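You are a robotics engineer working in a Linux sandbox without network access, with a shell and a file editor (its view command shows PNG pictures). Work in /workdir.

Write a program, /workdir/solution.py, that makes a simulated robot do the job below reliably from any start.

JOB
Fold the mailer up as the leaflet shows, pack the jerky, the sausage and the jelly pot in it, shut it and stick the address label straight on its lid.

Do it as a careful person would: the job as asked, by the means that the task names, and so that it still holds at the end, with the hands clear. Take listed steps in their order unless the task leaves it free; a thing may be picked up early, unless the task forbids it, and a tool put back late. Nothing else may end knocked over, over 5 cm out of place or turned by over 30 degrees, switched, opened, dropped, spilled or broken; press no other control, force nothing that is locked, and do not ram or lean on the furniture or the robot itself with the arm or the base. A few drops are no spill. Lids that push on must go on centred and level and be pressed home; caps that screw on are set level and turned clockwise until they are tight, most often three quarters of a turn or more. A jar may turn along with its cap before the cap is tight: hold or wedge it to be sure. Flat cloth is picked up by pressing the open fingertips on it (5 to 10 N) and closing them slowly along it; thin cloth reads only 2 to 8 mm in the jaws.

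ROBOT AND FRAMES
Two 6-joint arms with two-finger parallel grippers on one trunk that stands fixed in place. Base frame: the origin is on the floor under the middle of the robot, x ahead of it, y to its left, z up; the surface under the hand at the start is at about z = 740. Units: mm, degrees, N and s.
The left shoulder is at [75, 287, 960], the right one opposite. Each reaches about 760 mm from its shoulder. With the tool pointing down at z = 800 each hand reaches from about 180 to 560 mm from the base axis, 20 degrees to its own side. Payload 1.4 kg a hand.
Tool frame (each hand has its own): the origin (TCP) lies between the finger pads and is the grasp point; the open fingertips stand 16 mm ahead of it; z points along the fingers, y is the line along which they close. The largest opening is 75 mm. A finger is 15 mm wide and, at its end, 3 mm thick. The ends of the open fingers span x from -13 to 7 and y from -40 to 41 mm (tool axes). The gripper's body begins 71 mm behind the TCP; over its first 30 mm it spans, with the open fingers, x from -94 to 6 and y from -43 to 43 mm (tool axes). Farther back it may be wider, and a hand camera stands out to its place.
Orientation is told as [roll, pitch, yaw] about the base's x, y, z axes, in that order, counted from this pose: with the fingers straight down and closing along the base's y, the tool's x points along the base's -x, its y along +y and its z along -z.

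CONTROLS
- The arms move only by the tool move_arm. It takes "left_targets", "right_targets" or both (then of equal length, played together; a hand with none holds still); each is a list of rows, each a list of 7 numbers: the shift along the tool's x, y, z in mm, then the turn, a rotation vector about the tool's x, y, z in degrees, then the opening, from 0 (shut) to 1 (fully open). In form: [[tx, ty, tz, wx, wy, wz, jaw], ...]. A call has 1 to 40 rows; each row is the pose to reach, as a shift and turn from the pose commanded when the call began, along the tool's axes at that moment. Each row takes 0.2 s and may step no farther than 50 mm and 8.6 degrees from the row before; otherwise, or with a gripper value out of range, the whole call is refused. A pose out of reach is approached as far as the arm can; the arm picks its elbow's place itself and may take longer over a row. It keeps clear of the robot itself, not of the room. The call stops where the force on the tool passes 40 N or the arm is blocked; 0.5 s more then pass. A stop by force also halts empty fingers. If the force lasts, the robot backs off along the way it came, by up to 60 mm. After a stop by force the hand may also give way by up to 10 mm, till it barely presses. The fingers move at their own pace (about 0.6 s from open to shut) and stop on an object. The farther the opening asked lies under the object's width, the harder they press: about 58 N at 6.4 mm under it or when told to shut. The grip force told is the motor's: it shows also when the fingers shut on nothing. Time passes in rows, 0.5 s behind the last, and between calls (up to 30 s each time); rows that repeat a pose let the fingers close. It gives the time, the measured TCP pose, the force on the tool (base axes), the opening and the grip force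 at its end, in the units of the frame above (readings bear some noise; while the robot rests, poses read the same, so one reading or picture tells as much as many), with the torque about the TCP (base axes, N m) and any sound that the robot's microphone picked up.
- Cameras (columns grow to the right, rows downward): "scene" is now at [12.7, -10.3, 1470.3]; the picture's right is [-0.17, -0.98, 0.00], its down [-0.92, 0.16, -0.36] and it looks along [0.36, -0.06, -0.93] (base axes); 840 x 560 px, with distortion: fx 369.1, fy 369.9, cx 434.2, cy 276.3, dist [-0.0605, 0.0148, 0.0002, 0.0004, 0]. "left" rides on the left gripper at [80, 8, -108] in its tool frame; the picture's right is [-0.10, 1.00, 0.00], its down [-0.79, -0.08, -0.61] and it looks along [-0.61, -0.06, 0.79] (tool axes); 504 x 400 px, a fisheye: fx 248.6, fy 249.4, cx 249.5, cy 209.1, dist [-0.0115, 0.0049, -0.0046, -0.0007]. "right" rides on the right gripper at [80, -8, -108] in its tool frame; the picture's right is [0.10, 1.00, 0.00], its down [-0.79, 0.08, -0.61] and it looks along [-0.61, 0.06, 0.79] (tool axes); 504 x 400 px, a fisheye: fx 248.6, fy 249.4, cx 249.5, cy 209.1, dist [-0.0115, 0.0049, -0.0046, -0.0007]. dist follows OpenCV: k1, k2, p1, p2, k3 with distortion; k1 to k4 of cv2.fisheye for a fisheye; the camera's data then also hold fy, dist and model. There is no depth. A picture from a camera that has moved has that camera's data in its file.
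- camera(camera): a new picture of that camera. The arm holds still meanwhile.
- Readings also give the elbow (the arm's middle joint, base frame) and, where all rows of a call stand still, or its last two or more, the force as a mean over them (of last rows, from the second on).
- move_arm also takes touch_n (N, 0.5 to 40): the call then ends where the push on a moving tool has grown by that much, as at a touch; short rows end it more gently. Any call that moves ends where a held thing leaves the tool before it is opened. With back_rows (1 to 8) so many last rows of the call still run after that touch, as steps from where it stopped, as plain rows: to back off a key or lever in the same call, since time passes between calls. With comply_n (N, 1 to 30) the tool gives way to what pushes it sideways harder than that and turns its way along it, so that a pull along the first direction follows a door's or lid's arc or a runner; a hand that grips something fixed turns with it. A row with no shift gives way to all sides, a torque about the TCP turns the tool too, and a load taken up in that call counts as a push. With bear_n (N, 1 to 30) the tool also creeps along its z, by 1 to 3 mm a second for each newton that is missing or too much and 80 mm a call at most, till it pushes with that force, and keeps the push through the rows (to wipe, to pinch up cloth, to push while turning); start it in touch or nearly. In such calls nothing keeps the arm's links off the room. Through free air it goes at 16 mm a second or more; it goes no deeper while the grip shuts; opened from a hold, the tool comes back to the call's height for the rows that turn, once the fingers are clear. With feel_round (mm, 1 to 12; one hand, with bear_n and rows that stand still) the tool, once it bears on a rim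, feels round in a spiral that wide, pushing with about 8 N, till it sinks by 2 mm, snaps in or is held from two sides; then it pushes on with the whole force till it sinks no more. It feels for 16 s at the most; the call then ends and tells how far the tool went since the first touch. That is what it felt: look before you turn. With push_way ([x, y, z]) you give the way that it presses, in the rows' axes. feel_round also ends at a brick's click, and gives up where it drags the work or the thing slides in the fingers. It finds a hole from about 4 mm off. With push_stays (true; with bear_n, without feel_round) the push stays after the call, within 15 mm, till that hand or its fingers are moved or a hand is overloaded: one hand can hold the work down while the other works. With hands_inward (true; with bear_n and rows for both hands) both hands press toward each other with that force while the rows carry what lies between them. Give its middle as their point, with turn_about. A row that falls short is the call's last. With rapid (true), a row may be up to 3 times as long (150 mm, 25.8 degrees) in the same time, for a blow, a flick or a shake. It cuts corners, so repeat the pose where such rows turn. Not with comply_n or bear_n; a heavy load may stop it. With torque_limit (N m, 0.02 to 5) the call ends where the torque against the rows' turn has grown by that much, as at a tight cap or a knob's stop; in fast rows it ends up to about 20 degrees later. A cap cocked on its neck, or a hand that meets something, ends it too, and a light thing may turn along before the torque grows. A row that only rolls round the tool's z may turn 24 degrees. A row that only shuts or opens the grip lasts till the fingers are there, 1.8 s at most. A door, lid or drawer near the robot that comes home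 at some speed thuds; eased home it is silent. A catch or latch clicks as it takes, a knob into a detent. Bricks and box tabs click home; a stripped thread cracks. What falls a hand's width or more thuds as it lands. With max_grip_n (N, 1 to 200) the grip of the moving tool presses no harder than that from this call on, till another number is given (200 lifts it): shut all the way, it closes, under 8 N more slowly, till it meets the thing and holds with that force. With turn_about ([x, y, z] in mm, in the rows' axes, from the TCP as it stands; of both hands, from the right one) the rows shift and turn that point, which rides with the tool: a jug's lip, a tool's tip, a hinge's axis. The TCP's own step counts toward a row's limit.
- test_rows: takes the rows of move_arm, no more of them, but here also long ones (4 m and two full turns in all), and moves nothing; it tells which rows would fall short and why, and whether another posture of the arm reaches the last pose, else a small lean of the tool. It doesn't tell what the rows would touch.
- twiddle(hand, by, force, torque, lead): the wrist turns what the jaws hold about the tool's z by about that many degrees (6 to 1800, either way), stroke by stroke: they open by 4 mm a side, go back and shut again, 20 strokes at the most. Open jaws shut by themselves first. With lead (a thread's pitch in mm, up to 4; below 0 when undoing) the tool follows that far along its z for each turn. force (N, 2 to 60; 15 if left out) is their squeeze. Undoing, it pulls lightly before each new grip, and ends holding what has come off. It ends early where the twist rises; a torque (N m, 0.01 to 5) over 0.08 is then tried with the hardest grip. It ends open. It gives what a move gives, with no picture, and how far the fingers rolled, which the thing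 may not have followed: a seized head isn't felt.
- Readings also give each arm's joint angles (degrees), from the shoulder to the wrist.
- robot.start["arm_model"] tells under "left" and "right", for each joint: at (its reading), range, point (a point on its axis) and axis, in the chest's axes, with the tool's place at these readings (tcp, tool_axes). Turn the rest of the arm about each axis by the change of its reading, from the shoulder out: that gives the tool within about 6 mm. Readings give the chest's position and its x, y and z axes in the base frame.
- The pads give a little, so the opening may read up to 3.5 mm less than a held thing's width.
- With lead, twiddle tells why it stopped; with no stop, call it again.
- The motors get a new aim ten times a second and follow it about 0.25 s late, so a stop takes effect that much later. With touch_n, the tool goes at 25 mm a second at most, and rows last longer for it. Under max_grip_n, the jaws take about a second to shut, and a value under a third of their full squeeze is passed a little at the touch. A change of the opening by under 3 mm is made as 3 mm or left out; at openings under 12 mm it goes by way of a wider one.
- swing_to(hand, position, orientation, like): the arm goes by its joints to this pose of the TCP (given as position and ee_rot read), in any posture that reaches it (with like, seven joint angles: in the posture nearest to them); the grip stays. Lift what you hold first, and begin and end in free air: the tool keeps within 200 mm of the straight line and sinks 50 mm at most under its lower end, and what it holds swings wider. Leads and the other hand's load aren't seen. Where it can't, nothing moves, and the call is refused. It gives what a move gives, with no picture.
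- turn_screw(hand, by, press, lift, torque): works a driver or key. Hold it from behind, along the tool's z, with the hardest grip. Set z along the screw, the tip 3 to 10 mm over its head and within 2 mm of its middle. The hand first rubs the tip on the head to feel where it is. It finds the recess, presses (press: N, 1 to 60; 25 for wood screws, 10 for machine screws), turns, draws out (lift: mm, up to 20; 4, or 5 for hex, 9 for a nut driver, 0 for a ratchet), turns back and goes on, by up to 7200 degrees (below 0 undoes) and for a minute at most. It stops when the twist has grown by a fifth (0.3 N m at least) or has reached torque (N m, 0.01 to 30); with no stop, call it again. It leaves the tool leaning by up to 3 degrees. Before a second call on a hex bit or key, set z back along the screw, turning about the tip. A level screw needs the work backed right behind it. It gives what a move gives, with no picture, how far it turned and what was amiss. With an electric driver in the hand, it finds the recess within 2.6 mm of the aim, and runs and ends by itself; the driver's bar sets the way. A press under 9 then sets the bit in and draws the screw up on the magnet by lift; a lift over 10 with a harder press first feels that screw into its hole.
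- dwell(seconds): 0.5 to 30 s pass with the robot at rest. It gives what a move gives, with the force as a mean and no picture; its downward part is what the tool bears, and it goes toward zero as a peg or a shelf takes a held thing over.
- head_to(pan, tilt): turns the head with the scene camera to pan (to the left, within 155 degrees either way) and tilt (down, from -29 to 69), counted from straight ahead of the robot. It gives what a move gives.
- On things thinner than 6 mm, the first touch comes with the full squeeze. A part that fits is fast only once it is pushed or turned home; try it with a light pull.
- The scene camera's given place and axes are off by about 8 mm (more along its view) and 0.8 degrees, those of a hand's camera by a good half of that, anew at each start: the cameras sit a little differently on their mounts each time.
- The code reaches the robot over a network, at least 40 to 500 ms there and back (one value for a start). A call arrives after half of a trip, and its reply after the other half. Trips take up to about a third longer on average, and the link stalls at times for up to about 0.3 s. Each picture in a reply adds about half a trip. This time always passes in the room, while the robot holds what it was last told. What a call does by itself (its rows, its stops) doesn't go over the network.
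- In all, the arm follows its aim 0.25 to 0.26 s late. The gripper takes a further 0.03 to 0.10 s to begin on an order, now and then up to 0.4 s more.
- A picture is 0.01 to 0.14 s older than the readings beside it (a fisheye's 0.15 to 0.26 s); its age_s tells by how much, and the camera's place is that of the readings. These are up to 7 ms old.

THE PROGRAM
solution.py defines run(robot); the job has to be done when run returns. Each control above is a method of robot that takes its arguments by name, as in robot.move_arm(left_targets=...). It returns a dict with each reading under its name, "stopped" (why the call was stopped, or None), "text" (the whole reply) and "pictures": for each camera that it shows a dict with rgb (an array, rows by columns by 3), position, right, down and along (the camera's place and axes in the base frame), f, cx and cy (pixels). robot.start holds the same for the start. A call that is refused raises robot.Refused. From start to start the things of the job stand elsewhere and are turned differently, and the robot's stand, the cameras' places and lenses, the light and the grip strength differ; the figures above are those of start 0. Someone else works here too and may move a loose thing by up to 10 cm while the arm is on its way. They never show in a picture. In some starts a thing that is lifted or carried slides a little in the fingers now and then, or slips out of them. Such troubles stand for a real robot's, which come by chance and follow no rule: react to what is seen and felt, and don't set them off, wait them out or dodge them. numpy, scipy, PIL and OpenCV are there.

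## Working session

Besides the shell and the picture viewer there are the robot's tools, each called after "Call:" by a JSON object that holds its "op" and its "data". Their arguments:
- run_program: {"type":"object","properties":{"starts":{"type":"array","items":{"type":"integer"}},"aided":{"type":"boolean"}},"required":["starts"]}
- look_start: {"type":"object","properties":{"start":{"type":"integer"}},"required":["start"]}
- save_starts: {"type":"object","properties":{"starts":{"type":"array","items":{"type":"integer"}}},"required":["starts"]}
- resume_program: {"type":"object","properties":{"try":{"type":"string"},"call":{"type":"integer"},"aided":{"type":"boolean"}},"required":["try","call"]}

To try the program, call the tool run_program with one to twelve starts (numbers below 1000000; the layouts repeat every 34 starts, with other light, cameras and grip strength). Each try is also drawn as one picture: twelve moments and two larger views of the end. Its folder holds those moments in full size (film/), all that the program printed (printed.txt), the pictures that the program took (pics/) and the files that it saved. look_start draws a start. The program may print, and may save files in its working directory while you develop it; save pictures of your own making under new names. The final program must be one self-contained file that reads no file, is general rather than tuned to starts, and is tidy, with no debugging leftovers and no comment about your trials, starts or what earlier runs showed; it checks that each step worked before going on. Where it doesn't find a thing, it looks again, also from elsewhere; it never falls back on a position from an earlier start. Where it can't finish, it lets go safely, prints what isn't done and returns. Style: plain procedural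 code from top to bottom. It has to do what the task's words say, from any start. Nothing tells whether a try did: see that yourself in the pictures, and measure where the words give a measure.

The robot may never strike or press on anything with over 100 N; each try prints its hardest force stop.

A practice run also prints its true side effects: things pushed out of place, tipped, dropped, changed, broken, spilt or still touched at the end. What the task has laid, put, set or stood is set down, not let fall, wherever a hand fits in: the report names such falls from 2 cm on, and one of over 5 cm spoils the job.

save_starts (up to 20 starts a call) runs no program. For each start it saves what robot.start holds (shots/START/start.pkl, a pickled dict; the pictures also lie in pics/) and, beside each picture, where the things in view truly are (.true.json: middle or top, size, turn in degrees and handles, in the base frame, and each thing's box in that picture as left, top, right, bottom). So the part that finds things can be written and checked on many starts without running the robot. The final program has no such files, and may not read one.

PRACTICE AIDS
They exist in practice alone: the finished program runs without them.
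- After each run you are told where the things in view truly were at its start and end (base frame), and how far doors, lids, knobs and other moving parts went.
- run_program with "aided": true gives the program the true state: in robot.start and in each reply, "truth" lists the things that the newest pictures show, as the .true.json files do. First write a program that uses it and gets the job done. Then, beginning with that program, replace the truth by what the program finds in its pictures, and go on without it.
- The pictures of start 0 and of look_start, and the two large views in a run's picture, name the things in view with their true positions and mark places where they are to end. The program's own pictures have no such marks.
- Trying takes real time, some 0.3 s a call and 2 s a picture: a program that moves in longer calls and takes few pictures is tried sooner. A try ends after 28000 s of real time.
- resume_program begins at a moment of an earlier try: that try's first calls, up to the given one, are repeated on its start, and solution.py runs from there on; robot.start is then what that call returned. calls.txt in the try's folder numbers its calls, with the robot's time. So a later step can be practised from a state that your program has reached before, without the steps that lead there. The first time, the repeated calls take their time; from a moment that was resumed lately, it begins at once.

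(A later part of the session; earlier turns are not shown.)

```bash
cd /workdir; wc -l src/*.py; cat solution.py
```

```text
  334 src/1_core.py
  522 src/2_vision.py
  297 src/3_room.py
  397 src/4_fold.py
   61 src/5_pack.py
  176 src/6_close.py
  144 src/7_label.py
   51 src/9_run.py
 1982 total
import sys; sys.path.insert(0,'/workdir/dev')
from harness import *
from harness import drive
def run(robot): drive(robot)
```

```bash
cd /workdir; cat src/1_core.py
```

```text
"""Fold a mailer from its flat blank, pack three foods in it, shut it and label it.

The arms and cameras are first calibrated on the flat blank. From then on a jointed model of the
card is fitted to the pictures before and after each step. Units: mm, degrees, N.
A pose is (TCP position, tool axes as columns, jaw gap), where None keeps what is commanded.
Mailer axes: origin on the table under the middle of the floor, x to its right, y to its lid.
"""
from contextlib import suppress
from types import SimpleNamespace

import cv2
import numpy as np
from scipy.ndimage import map_coordinates
from scipy.spatial.transform import Rotation

S = SimpleNamespace()  # all that is known about the robot and the things
X, Y, Z = np.eye(3)
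TABLE_Z = 740.0
SIDE = {'left': 1, 'right': -1}
OTHER = {'left': 'right', 'right': 'left'}


class Failure(Exception):
    """A step cannot be done."""


# ---------------------------------------------------------------- geometry

def vec(*values):
    return np.array(values, float)


def unit(v):
    return v / np.linalg.norm(v, axis=-1, keepdims=True)


def cos_sin(angle):
    return np.cos(np.radians(angle)), np.sin(np.radians(angle))


def wrap(angle):
    return (angle + 180) % 360 - 180


def rot(axis, angle):
    x, y, z = axis
    c, s = cos_sin(angle)
    k = np.array([[0, -z, y], [z, 0, -x], [-y, x, 0]])
    return np.eye(3) + s * k + (1 - c) * k @ k


def from_turn(turn):
    return Rotation.from_rotvec(turn, degrees=True).as_matrix()


def to_turn(R):
    return Rotation.from_matrix(R).as_rotvec(degrees=True)


def frame(z, x):
    """Tool axes with the fingers along z and the camera's side toward x."""
    z = unit(z)
    x = unit(x - z * (x @ z))
    return np.column_stack([x, np.cross(z, x), z])


def tilted(way, tilt, camera_side):
    """Tool axes that point down, with the fingertips leading toward `way` by `tilt`."""
    c, s = cos_sin(tilt)
    return frame(way * s - Z * c, camera_side * (1, 1, 0))


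def tip(point, R, gap=None, x=0, y=0):
    """The pose that puts the spot (x, y) of the fingertips' plane at `point`."""
    return point - R @ vec(x, y, TIP[2]), R, gap


def against(point, normal, R):
    """The pose whose shut fingertips touch a panel's middle plane at `point`, pushing along `normal`."""
    return tip(point - normal * (1.5 + np.abs(normal @ R) @ (6.5, 3, 0)), R, 0)


# ---------------------------------------------------------------- arms

DOWN = np.diag([-1.0, 1, -1])
TIP = vec(0, 0, 16)
OPEN = 75
LIMITS = vec([-148, 173], [-88, 118], [40, 175], [-88, 88], [2, 178], [-118, 118])
STIFFNESS = vec(80, 80, 80, 10, 10, 10)  # N m / rad
LEVERS = vec(.5, .5, .45, .25, .18, .06)  # about the longest lever of the fingertips at each joint, m
SAG = vec(0, 1.8, 0, 3.5, 4.5, 4.5)  # unread bend of each joint per metre of the hand's lever
HAND_BALLS = vec([90, 0, -118, 26], [-44, 0, -115, 32], [-44, 0, -170, 34], [-80, 0, -80, 18],
                 [-25, 45, -82, 16], [-25, -45, -82, 16])  # x, y, z and radius in the tool's frame
# An arm's errors: six joint offsets, a shift of the whole arm, shift and turn of its camera.
ARM_SPREAD = vec(1, 1, 1, 3, 3, 3, 15, 6, 5, 5, 5, 5, .5, .5, .5)


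def shoulder(hand):
    return vec(60, 300 * SIDE[hand], 960)


def forward(hand, q):
    """TCP position, tool axes and Jacobian (per radian, in metres) at these joint angles."""
    s = SIDE[hand]
    links = ((-s * Z, q[0], (20, 0, 0)), (Y, q[1], (0, 0, 264)), (Y, q[2] - 90, (245, 0, 60)),
             (Y, q[3] - 90, (0, 0, -74)), (s * X, q[4] - 90, (0, 0, 0)), (s * Z, q[5], (-44, 0, -166.3)))
    p, R, points, axes = shoulder(hand), np.eye(3), [], []
    for axis, angle, link in links:
        points.append(p)
        axes.append(R @ axis)
        R = R @ rot(axis, angle)
        p = p + R @ link
    return p, R @ DOWN, np.hstack([np.cross(axes, p - points) / 1000, axes]).T


def inverse(hand, p, R):
    """Joint angles for a pose. Beyond reach the elbow comes out stretched, outside its limits."""
    s = SIDE[hand]
    d = p - R @ vec(44, 0, 166.3) - shoulder(hand)
    bearing = np.degrees(np.arctan2(d[1], d[0]))
    m = rot(Z, -bearing) @ R @ DOWN
    pitch, roll = np.degrees(np.arctan2([m[0, 2], m[1, 0]], [m[2, 2], m[1, 1]]))
    swing = np.degrees(np.arcsin(np.clip(-m[1, 2], -1, 1)))
    wrist = vec(np.hypot(d[0], d[1]) - 20, 0, d[2]) + rot(Y, pitch) @ vec(0, 0, 74)
    upper, fore = 264, np.hypot(245, 60)
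    bend = np.arccos(np.clip((wrist @ wrist - upper ** 2 - fore ** 2) / (2 * upper * fore), -1, 1))
    lift = np.degrees(np.arctan2(wrist[0], wrist[2]) - np.arctan2(fore * np.sin(bend), upper + fore * np.cos(bend)))
    elbow = np.degrees(bend + np.arctan2(60, 245))
    return vec(-s * bearing, lift, elbow, wrap(pitch - lift - elbow + 180), 90 + s * swing, s * roll)


def torques(R, jacobian, force, at):
    return jacobian.T @ np.r_[force, np.cross(R @ at / 1000, force)]


def joint_error(hand, q, errors):
    _, R, jacobian = forward(hand, q)
    return errors[:6] + SAG * torques(R, jacobian, -Z, vec(-20, 0, -90))


def true_pose(hand, q, errors):
    """Where the tool truly is when its motors read q."""
    p, R, _ = forward(hand, q + joint_error(hand, q, errors))
    return p + errors[6:9], R


def true_joints(hand, pose):
    return inverse(hand, pose[0] - S.errors[hand][6:9], pose[1])


def motor_joints(hand, pose):
    q = true_joints(hand, pose)
    return q - joint_error(hand, q, S.errors[hand])


def margin(hand, pose):
    """How far the nearest joint stays from its limit; below zero the pose is out of reach."""
    q = true_joints(hand, pose)
    q = np.array([q, q - S.errors[hand][:6]])
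    return min((q - LIMITS[:, 0]).min(), (LIMITS[:, 1] - q).min())


def ease(hand, pose):
    """The lesser of the joints' margin and the hand's room from the shelf that carries the arms."""
    x, y, z = (pose[0] + HAND_BALLS[:, :3] @ pose[1].T).T
    outside = np.linalg.norm(np.clip([x - 160, np.abs(y) - 410, np.abs(z - 867) - 27], 0, None), axis=0)
    return min(margin(hand, pose), (outside - HAND_BALLS[:, 3]).min() - 15)


def read_pose(hand):
    turn = Rotation.from_euler('xyz', S.reply[hand + '_ee_rot'], degrees=True)
    return vec(*S.reply[hand + '_position']), turn.as_matrix() @ DOWN


def read_joints(hand):
    return inverse(hand, *read_pose(hand))


def jaw_gap(hand):
    return S.reply[hand + '_finger_gap']


def where(hand, at=TIP):
    """The true place of a point of the tool."""
    p, R = true_pose(hand, read_joints(hand), S.errors[hand])
    return p + R @ at


def commanded(hand):
    p, R, gap = S.command[hand]
    return *true_pose(hand, inverse(hand, p, R), S.errors[hand]), gap


def lean(hand, pose, force, at=TIP):
    """The pose to command so that the soft arm stands at `pose` and pushes with `force`."""
    q = true_joints(hand, pose)
    _, R, jacobian = forward(hand, q)
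    p, R, _ = forward(hand, q + np.degrees(torques(R, jacobian, force, at) / STIFFNESS))
    return p + S.errors[hand][6:9], R, pose[2]


def felt(hand, at=TIP):
    """The force that the tool exerts, from how far the joints trail their command."""
    q = read_joints(hand)
    _, R, jacobian = forward(hand, q)
    weight = 1 / vec(.7, 1, 1, .1, .1, .1)
    per_newton = np.column_stack([torques(R, jacobian, axis, at) for axis in (X, Y, Z)])
    load = STIFFNESS * np.radians(inverse(hand, *S.command[hand][:2]) - q)
    return np.linalg.lstsq(per_newton * weight[:, None], load * weight, rcond=None)[0]


def call(control, **arguments):
    try:
        reply = getattr(S.robot, control)(**arguments)
    except S.robot.Refused as refusal:
        raise Failure(f'{control} was refused: {refusal}') from refusal
    if 'left_position' in reply:
        S.reply = {key: value for key, value in reply.items() if key != 'pictures'}
    S.clicks += str(reply.get('heard')).count('click')
    return reply


def dwell(seconds):
    call('dwell', seconds=seconds)


def cut_into_rows(paths, step, turn):
    """Rows for the hands' paths, played together, each with the number of its way point."""
    now, rows = {hand: commanded(hand) for hand in paths}, []
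    for number, goals in enumerate(zip(*paths.values())):
        goal = {hand: [old if new is None else new for old, new in zip(now[hand], pose)]
                for hand, pose in zip(paths, goals)}
        shift = {hand: goal[hand][0] - now[hand][0] for hand in paths}
        twist = {hand: to_turn(now[hand][1].T @ goal[hand][1]) for hand in paths}
        count = int(max(max(np.linalg.norm(shift[hand]) / step, np.linalg.norm(twist[hand]) / turn)
                        for hand in paths)) + 1
        for share in np.arange(1, count + 1) / count:
            row = {}
            for hand, (p, R, gap) in now.items():
                pose = p + shift[hand] * share, R @ from_turn(twist[hand] * share)
                row[hand] = (*forward(hand, motor_joints(hand, pose))[:2], gap + (goal[hand][2] - gap) * share)
            rows.append((number, row))
        now = goal
    return rows


def send(rows, options):
    """One move_arm call; tells why it ended early, or None."""
    targets = {}
    for hand in rows[0]:
        p0, R0, _ = S.command[hand]
        targets[hand + '_targets'] = [[*(R0.T @ (p - p0)).tolist(), *to_turn(R0.T @ R).tolist(),
                                       float(np.clip(gap / OPEN, 0, 1))] for p, R, gap in (row[hand] for row in rows)]
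    reply = call('move_arm', **targets, **options)
    S.command.update(rows[-1])
    short = any('out of reach' in key for key in reply)
    for hand in SIDE if reply['stopped'] else rows[0] if short else ():
        S.command[hand] = (*read_pose(hand), S.command[hand][2])
        S.adrift.add(hand)
    return reply['stopped'] or ('out of reach' if short else None)


def move_hands(paths, step=30, turn=8, **options):
    """Take one or both hands through their way points; tells why they stopped early, or None."""
    resting = {hand: [commanded(hand)] for hand in SIDE if hand not in paths}
    for _ in range(3):
        rows, stop = cut_into_rows(paths, step, turn), None
        while rows and not stop:
            batch, rows = rows[:40], rows[40:]
            stop = send([row for _, row in batch], options)
        if stop and resting:  # a stop also takes the push off a hand that holds the card down
            send([row for _, row in cut_into_rows(resting, 10, turn)], {})
        if not stop or 'left the tool' not in stop:
            break
        # Card that slides between the jaws is reported as a lost load: go on from that row.
        reached = min(batch, key=lambda item: sum(
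            np.linalg.norm(p - S.command[hand][0]) + abs(gap - jaw_gap(hand)) for hand, (p, _, gap) in item[1].items()))
        paths = {hand: path[reached[0]:] for hand, path in paths.items()}
    return stop


def move(hand, *poses, **options):
    return move_hands({hand: list(poses)}, **options)


def jaws(hand, gap, force=200):
    move(hand, (None, None, gap), max_grip_n=force)


def follow(hand, poses, limit):
    """Push something along: overshoot each pose by as much as the joints give way just then, up to `limit` N."""
    for pose in poses:
        give = inverse(hand, *S.command[hand][:2]) - read_joints(hand)
        most = 1 + np.degrees(limit * LEVERS / STIFFNESS)
        p, R, _ = forward(hand, true_joints(hand, pose) + give / max(1, np.abs(give / most).max()))
        move(hand, (p + S.errors[hand][6:9], R, pose[2]), step=15)


def lift_off(*hands, height=100):
    """Take the push off these hands where they stand, and raise them."""
    poses = {hand: true_pose(hand, read_joints(hand), S.errors[hand]) for hand in hands}
    move_hands({hand: [(p + 3 * Z, R, None), (p + height * Z, R, None)] for hand, (p, R) in poses.items()}, step=20)


def travel(hand, goal, height=0):
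    """A long move, by the joints, with the fingertips no lower than at either end or than `height`."""
    for _ in range(2):
        start, path = commanded(hand), []
        lowest = max(TABLE_Z + height, min((p + R @ TIP)[2] for p, R, _ in (start, goal)))
        q0, q1 = true_joints(hand, start), true_joints(hand, goal)
        for q in np.linspace(q0, q1, int(np.abs(q1 - q0).max() / 6) + 2):
            p, R, _ = forward(hand, q)
            p = p + S.errors[hand][6:9]
            path.append((p + Z * max(0, lowest - (p + R @ TIP)[2]), R, None))
        stop = move(hand, *path, goal, step=45)
        if not stop or np.linalg.norm(where(hand) - goal[0] - goal[1] @ TIP) < 25:
            return
        lift_off(hand, height=50)
    raise Failure(f'the {hand} hand could not get there: {stop}')


def park(*hands):
    """Put the open hands aside, where their cameras see the middle of the table."""
    for hand in hands:
        outward = unit(vec(-.2, SIDE[hand], 0))
        travel(hand, tip(vec(350, 350 * SIDE[hand], 965), tilted(-outward, 30, outward), OPEN))
        if hand in S.adrift:  # after a stop the command is known only roughly: name it outright
            p, R, _ = S.command[hand]
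            call('swing_to', hand=hand, position=p.tolist(),
                 orientation=Rotation.from_matrix(R @ DOWN).as_euler('xyz', degrees=True).tolist(),
                 like=np.insert(inverse(hand, p, R), 2, 0).tolist())
            S.adrift.discard(hand)
```

```bash
cd /workdir; cat src/3_room.py
```

```text
# ---------------------------------------------------------------- finding and carrying the foods

GRIP_FORCE = 8
GRIP_HEIGHT = {'sausage': 9, 'jerky': 7, 'jelly pot': 14}  # of the fingertips over the thing's foot
MAP_CORNER, MAP_CELL, MAP_SHAPE = vec(0, -900), 4, (450, 250)


def locate(name):
    """Find a food or the label anywhere on the table, from more than one side if need be."""
    hand = 'right' if name == 'label' else 'left'
    s, best = SIDE[hand], None
    for camera, spot in (('scene', None), (hand, None), (hand, (400, 330)), (hand, (400, 130)), (hand, (330, 480))):
        if spot:
            travel(hand, tip(vec(spot[0], s * spot[1], 960), DOWN, OPEN))
        found = find_thing(take_picture(camera), name, (450, s * 270), 380)
        if found and (not best or found.score > best.score):
            best = found
        if best and best.score > .5:
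            break
    if not best:
        raise Failure(f'the {name} was not found')
    S.things[name] = best
    return best


def locate_nearby(name):
    """Find a food with the left hand's camera near where it was, or else anywhere."""
    found = find_thing(take_picture('left'), name, S.things[name].place, 130)
    if not found or found.score < .5:
        park('left')
        return locate(name)
    S.things[name] = found
    return found


def rectangle(place, turn, length, width):
    corners = vec([1, 1, 0], [-1, 1, 0], [-1, -1, 0], [1, -1, 0]) * (length / 2, width / 2, 0)
    return place + corners @ rot(Z, turn).T


def footprint(name):
    return rectangle(S.things[name].place, S.things[name].turn, *THINGS[name].size[:2])


def label_way():
    """The direction from the label's free end, which faces the robot, into the feeder."""
    way = rot(Z, S.things['label'].turn) @ X
    return way * np.sign(way[0])


def feeder_outline():
    label = S.things['label']
    return closed_line(rectangle(label.place + 42 * label_way(), label.turn, 120, 120), 10)


def room_from(polygons):
    """A function that tells how far points on the table lie from the nearest of these polygons."""
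    taken = draw(MAP_SHAPE, [(polygon[:, :2] - MAP_CORNER) / MAP_CELL for polygon in polygons])
    distance = cv2.distanceTransform(1 - taken, cv2.DIST_L2, 5).clip(0, 100) * MAP_CELL
    return lambda points: sample(distance, (points[..., :2] - MAP_CORNER) / MAP_CELL)


def room_from_others(name):
    return room_from([footprint(other) for other in FOODS if other != name and other not in S.packed])


def holding_pose(name, place, R, lift=0):
    return tip(place + Z * (GRIP_HEIGHT[name] + lift), R)


def can_set(name, place, R):
    return all(ease('left', holding_pose(name, place, R, lift)) > 4 for lift in (0, 45, 90))


def grasps(name, tilts):
    """Tool axes with which the left hand can take a food where it lies, the best first."""
    thing, room, options = S.things[name], room_from_others(name), []
    reach = THINGS[name].size[1] / 2 + 14
    for turn in range(0, 360, 20) if name == 'jelly pot' else (thing.turn, thing.turn + 180):
        way = rot(Z, turn) @ X
        fingers = thing.place + vec([7, reach, 0], [7, -reach, 0], [-20, reach, 0], [-20, -reach, 0]) @ frame(-Z, way).T
        for tilt in tilts:
            R = tilted(-way, tilt, way)
            if can_set(name, thing.place, R):
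                joints = min(20, margin('left', holding_pose(name, thing.place, R)))
                options.append((abs(tilt) - joints - 4 * min(12, room(fingers).min()), R))
    return [R for _, R in sorted(options, key=lambda option: option[0])]


def rake_in(name):
    """Draw a food that no grasp reaches toward the middle of the left arm's range, the fingertips on its top."""
    thing = S.things[name]
    way = unit(vec(450, 380, TABLE_Z) - thing.place)
    top = thing.place - 12 * way + THINGS[name].size[2] * Z
    outward = unit((thing.place - shoulder('left')) * (1, 1, 0))
    R = max((tilted(outward, tilt, -outward) for tilt in range(-30, 61, 10)),
            key=lambda axes: min(10, ease('left', tip(top, axes)), ease('left', tip(top + 50 * Z, axes))) - axes[2, 2])
    travel('left', tip(top + 50 * Z, R, 0), 100)
    move('left', tip(top + 8 * Z, R), lean('left', tip(top, R, x=6), -4.5 * Z), step=10)
    move('left', lean('left', tip(top + 95 * way, R, x=6), 2 * way - 4.5 * Z), step=8)
    lift_off('left', height=70)


def pick(name, plan):
    """Take a food with the left hand. plan() gives the tool axes to use and what else goes with them."""
    width = THINGS[name].size[1]
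    for _ in range(5):
        choice = plan()
        if not choice:
            return None
        R, place, turn = choice[0], S.things[name].place, S.things[name].turn
        travel('left', (*holding_pose(name, place, R, 60)[:2], min(OPEN, width + 22)), 100)
        seen = locate_nearby(name)
        turned = 0 if name == 'jelly pot' else wrap(2 * (seen.turn - turn)) / 2
        if np.linalg.norm(seen.place - place) > 15 or abs(turned) > 8:
            continue
        R = rot(Z, turned) @ R
        over, down = (holding_pose(name, seen.place, R, lift) for lift in (40, 0))
        travel('left', (*over[:2], min(OPEN, width + 22)), 0 if np.linalg.norm(where('left') - place) < 100 else 100)
        trail = (where('left') - over[0] - R @ TIP) * (1, 1, 0)
        move('left', (down[0] - .7 * trail, R, None), step=12)
        if where('left')[2] < TABLE_Z + GRIP_HEIGHT[name] + 7:
            jaws('left', 0, GRIP_FORCE)
            if abs(jaw_gap('left') - width) < 9:
                move('left', holding_pose(name, seen.place, R, 48), step=15)
                if holds(name):
                    return rot(Z, -turned) @ R, *choice[1:]
            jaws('left', min(OPEN, width + 22))
        move('left', holding_pose(name, seen.place, R, 90))
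        locate_nearby(name)
    raise Failure(f'the {name} could not be picked up')


def holds(name):
    return abs(jaw_gap('left') - THINGS[name].size[1]) < 12


def free_spot(name, keep_out):
    """A grasp for a food and the handiest place outside `keep_out` where that grasp can set it."""
    thing, others = S.things[name], room_from_others(name)
    outline = closed_line(footprint(name), 15) - thing.place
    places = vec(450, 450, TABLE_Z) + square(260, 13).reshape(-1, 3)
    options = []
    for turn in [0] if name == 'jelly pot' else np.arange(0, 180, 15):
        points = places[:, None] + outline @ rot(Z, turn).T
        on_table = (points[..., 0].min(1) > S.table.front + 8) & (points[..., 1].max(1) < S.table.left - 12) & \
                   (points[..., 0].max(1) < S.table.back - 15)
        room = np.minimum(keep_out(points).min(1) - 12, others(points).min(1) - 30)
        cost = np.abs(np.hypot(*(places - shoulder('left'))[:, :2].T) - 350).clip(110) - 3 * room.clip(0, 12) + \
            .15 * np.linalg.norm(places - thing.place, axis=1)
        options += [(cost[i], places[i], turn) for i in np.flatnonzero(on_table & (room > 0))]
    ways = grasps(name, (0, 10, 20, 30, 40, 50, -10, -20, -30))
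    for _, place, turn in sorted(options, key=lambda option: option[0])[:150]:
        for R in ways[:12]:
            for spin in (0, 30, -30, 60, -60, 90, -90) if name == 'jelly pot' else (turn, turn + 180):
                if can_set(name, place, rot(Z, spin) @ R):
                    return R, place, spin
    return None


def set_aside(name, keep_out):
    """Move a food to a free place within easy reach."""
    choice = pick(name, lambda: free_spot(name, keep_out))
    if choice:
        R, place, spin = choice
        R = rot(Z, spin) @ R
        travel('left', holding_pose(name, place, R, 48))
        if holds(name):
            move('left', holding_pose(name, place, R, 12), holding_pose(name, place, R), step=10)
        jaws('left', min(OPEN, THINGS[name].size[1] + 20))
        move('left', holding_pose(name, place, R, 90))
        S.things[name].place = place
    else:
        rake_in(name)
    locate_nearby(name)


# ---------------------------------------------------------------- making room and laying out the blank

BLANK_MIDDLE = vec(0, 45, 0)
BLANK_RADIUS = 280
CREEP = .35
DRAG_POINTS = [(x, y) for x in (-65, 65) for y in (-96, 0, 96, 165, 220, 280)] + [(x, 0) for x in (-210, -135, 135, 210)]


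def choose_spots():
    """Where the floor is to lie for the walls, for the right side and for the rest: clear of the feeder."""
    x = max(385, S.table.front + 80)
    dx, y = (feeder_outline() - (x, 0, 0))[:, :2].T

    def clear_of_disc(radius):
        return np.max(y + np.sqrt((radius ** 2 - dx ** 2).clip(0)), where=np.abs(dx) < radius, initial=-999)

    def clear_of_hook(reach):
        return np.max(y + reach + 140, where=(dx > -70) & (dx < 150), initial=-999)

    walls = max(-30, clear_of_disc(BLANK_RADIUS + 12) - BLANK_MIDDLE[1], clear_of_disc(265), clear_of_hook(131))
    rest = max(-30, np.max(y + 250, where=np.abs(dx) < 200, initial=-999))
    S.spots = {'walls': (x, walls, 0), 'right': (x, max(walls, clear_of_hook(247)), -90), 'rest': (x, rest, -90)}


def blank_route():
    """Poses of the blank's middle from where it lies to its place for the walls: first shifted, then turned."""
    x, y, yaw = S.spots['walls']
    start, goal = box_point(*BLANK_MIDDLE), vec(x, y, TABLE_Z) + BLANK_MIDDLE
    corner = vec(start[0], goal[1], TABLE_Z) if goal[1] > start[1] else vec(goal[0], start[1], TABLE_Z)
    corner = (start + goal) / 4 + corner / 2
    turn = wrap(yaw - S.box['yaw'])
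    route = [(middle, S.box['yaw']) for a, b in ((start, corner), (corner, goal))
             for middle in np.linspace(a, b, int(np.linalg.norm(b - a) / 20) + 1, endpoint=False)]
    return route + [(goal, S.box['yaw'] + part) for part in np.linspace(0, turn, int(abs(turn) / 6) + 2)]


def work_area():
    """Room from all that the card and the hands will sweep on the table."""
    boxes = []
    for middle, yaw in blank_route():
        x, y, _ = middle - rot(Z, yaw) @ BLANK_MIDDLE
        boxes.append({**S.box, 'x': x, 'y': y, 'yaw': yaw})
    for x, y, yaw in np.linspace(S.spots['walls'], S.spots['right'], 13):
        boxes.append({**S.box, 'x': x, 'y': y, 'yaw': yaw, 'back': 90, 'front': 90})
    x, y, _ = S.spots['walls']
    hooks = [rectangle(vec(x + 42, y + 225, 0), 0, 150, 450), rectangle(vec(x + 35, S.spots['rest'][1] + 190, 0), 0, 150, 380)]
    return room_from(hooks + [rim for box in boxes for rim in np.split(card_points(box)[0], RIM_ENDS)])


def make_room():
    """Move the foods that lie where the mailer is to be folded."""
    locate('label')
    choose_spots()
    for name in FOODS:
        locate(name)
    for _ in range(9):
        keep_out = work_area()
        in_the_way = [name for name in FOODS if keep_out(closed_line(footprint(name), 10)).min() < 4]
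        if not in_the_way:
            return
        set_aside(next((name for name in in_the_way if free_spot(name, keep_out)), in_the_way[0]), keep_out)
    raise Failure('the foods could not be moved out of the way')


def drag_poses(points, route):
    """Both hands' poses with their fingertips on two points of the blank, as far as they can follow its route.

    The fingertips creep on the card, so they go farther than it is meant to.
    """
    poses, (first_middle, first_yaw) = [], route[0]
    for middle, yaw in route:
        middle, yaw = middle + CREEP * (middle - first_middle), yaw + CREEP * (yaw - first_yaw)
        spots = {hand: middle + rot(Z, yaw) @ (vec(*point, 3) - BLANK_MIDDLE) for hand, point in zip(SIDE, points)}
        apart, nearest = spots['left'] - spots['right'], min(spot[0] for spot in spots.values())
        if apart[1] < 120 or np.linalg.norm(apart) < 185 or nearest < S.table.front + 20:
            break
        pair = {hand: tip(spot, tilted(-SIDE[hand] * unit(apart), 20, rot(Z, -35 * SIDE[hand]) @ (shoulder(hand) - spot)), 0)
                for hand, spot in spots.items()}
        if min(ease(hand, (p + lift * Z, R)) for hand, (p, R, _) in pair.items() for lift in (0, 70)) < 10:
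            break
        poses.append(pair)
    return poses


def drag_blank():
    """Press both hands on the blank and take it as far along its route as they can."""
    route = blank_route()
    pairs = sorted(((a, b) for a in DRAG_POINTS for b in DRAG_POINTS), key=lambda pair: -np.hypot(*np.subtract(*pair)))
    poses = max((drag_poses(pair, route) for pair in pairs), key=len)
    if len(poses) < 2:
        raise Failure('the blank lies out of reach')
    move_hands({hand: [(p + 70 * Z, R, 0)] for hand, (p, R, _) in poses[0].items()}, step=40)
    move_hands({hand: [(p + 10 * Z, R, 0), lean(hand, (p, R, 0), -10 * Z)] for hand, (p, R, _) in poses[0].items()}, step=15)
    for hand in SIDE:
        points = np.array([p + R @ TIP for p, R, _ in (pair[hand] for pair in poses)])
        for pair, way in zip(poses[1:], unit(np.diff(points, axis=0) + 1e-6)):
            pair[hand] = lean(hand, pair[hand], 5 * way - 10 * Z)
    move_hands({hand: [pair[hand] for pair in poses[1:]] for hand in SIDE}, step=15)
    lift_off('left', 'right', height=70)
    middle, yaw = route[len(poses) - 1]
    S.box['x'], S.box['y'], _ = middle - rot(Z, yaw) @ BLANK_MIDDLE
    S.box['yaw'] = wrap(yaw)


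def is_at(spot, slack=15, turn=5):
    x, y, yaw = S.spots[spot]
    return np.hypot(S.box['x'] - x, S.box['y'] - y) < slack and abs(wrap(S.box['yaw'] - yaw)) < turn


def lay_out_blank():
    """Bring the blank in front of the robot, its lid to the left."""
    park('left', 'right')
    for _ in range(14):
        look('left', 'right')
        if is_at('walls'):
            return park('left', 'right')
        drag_blank()
    raise Failure('the blank could not be laid out')
```

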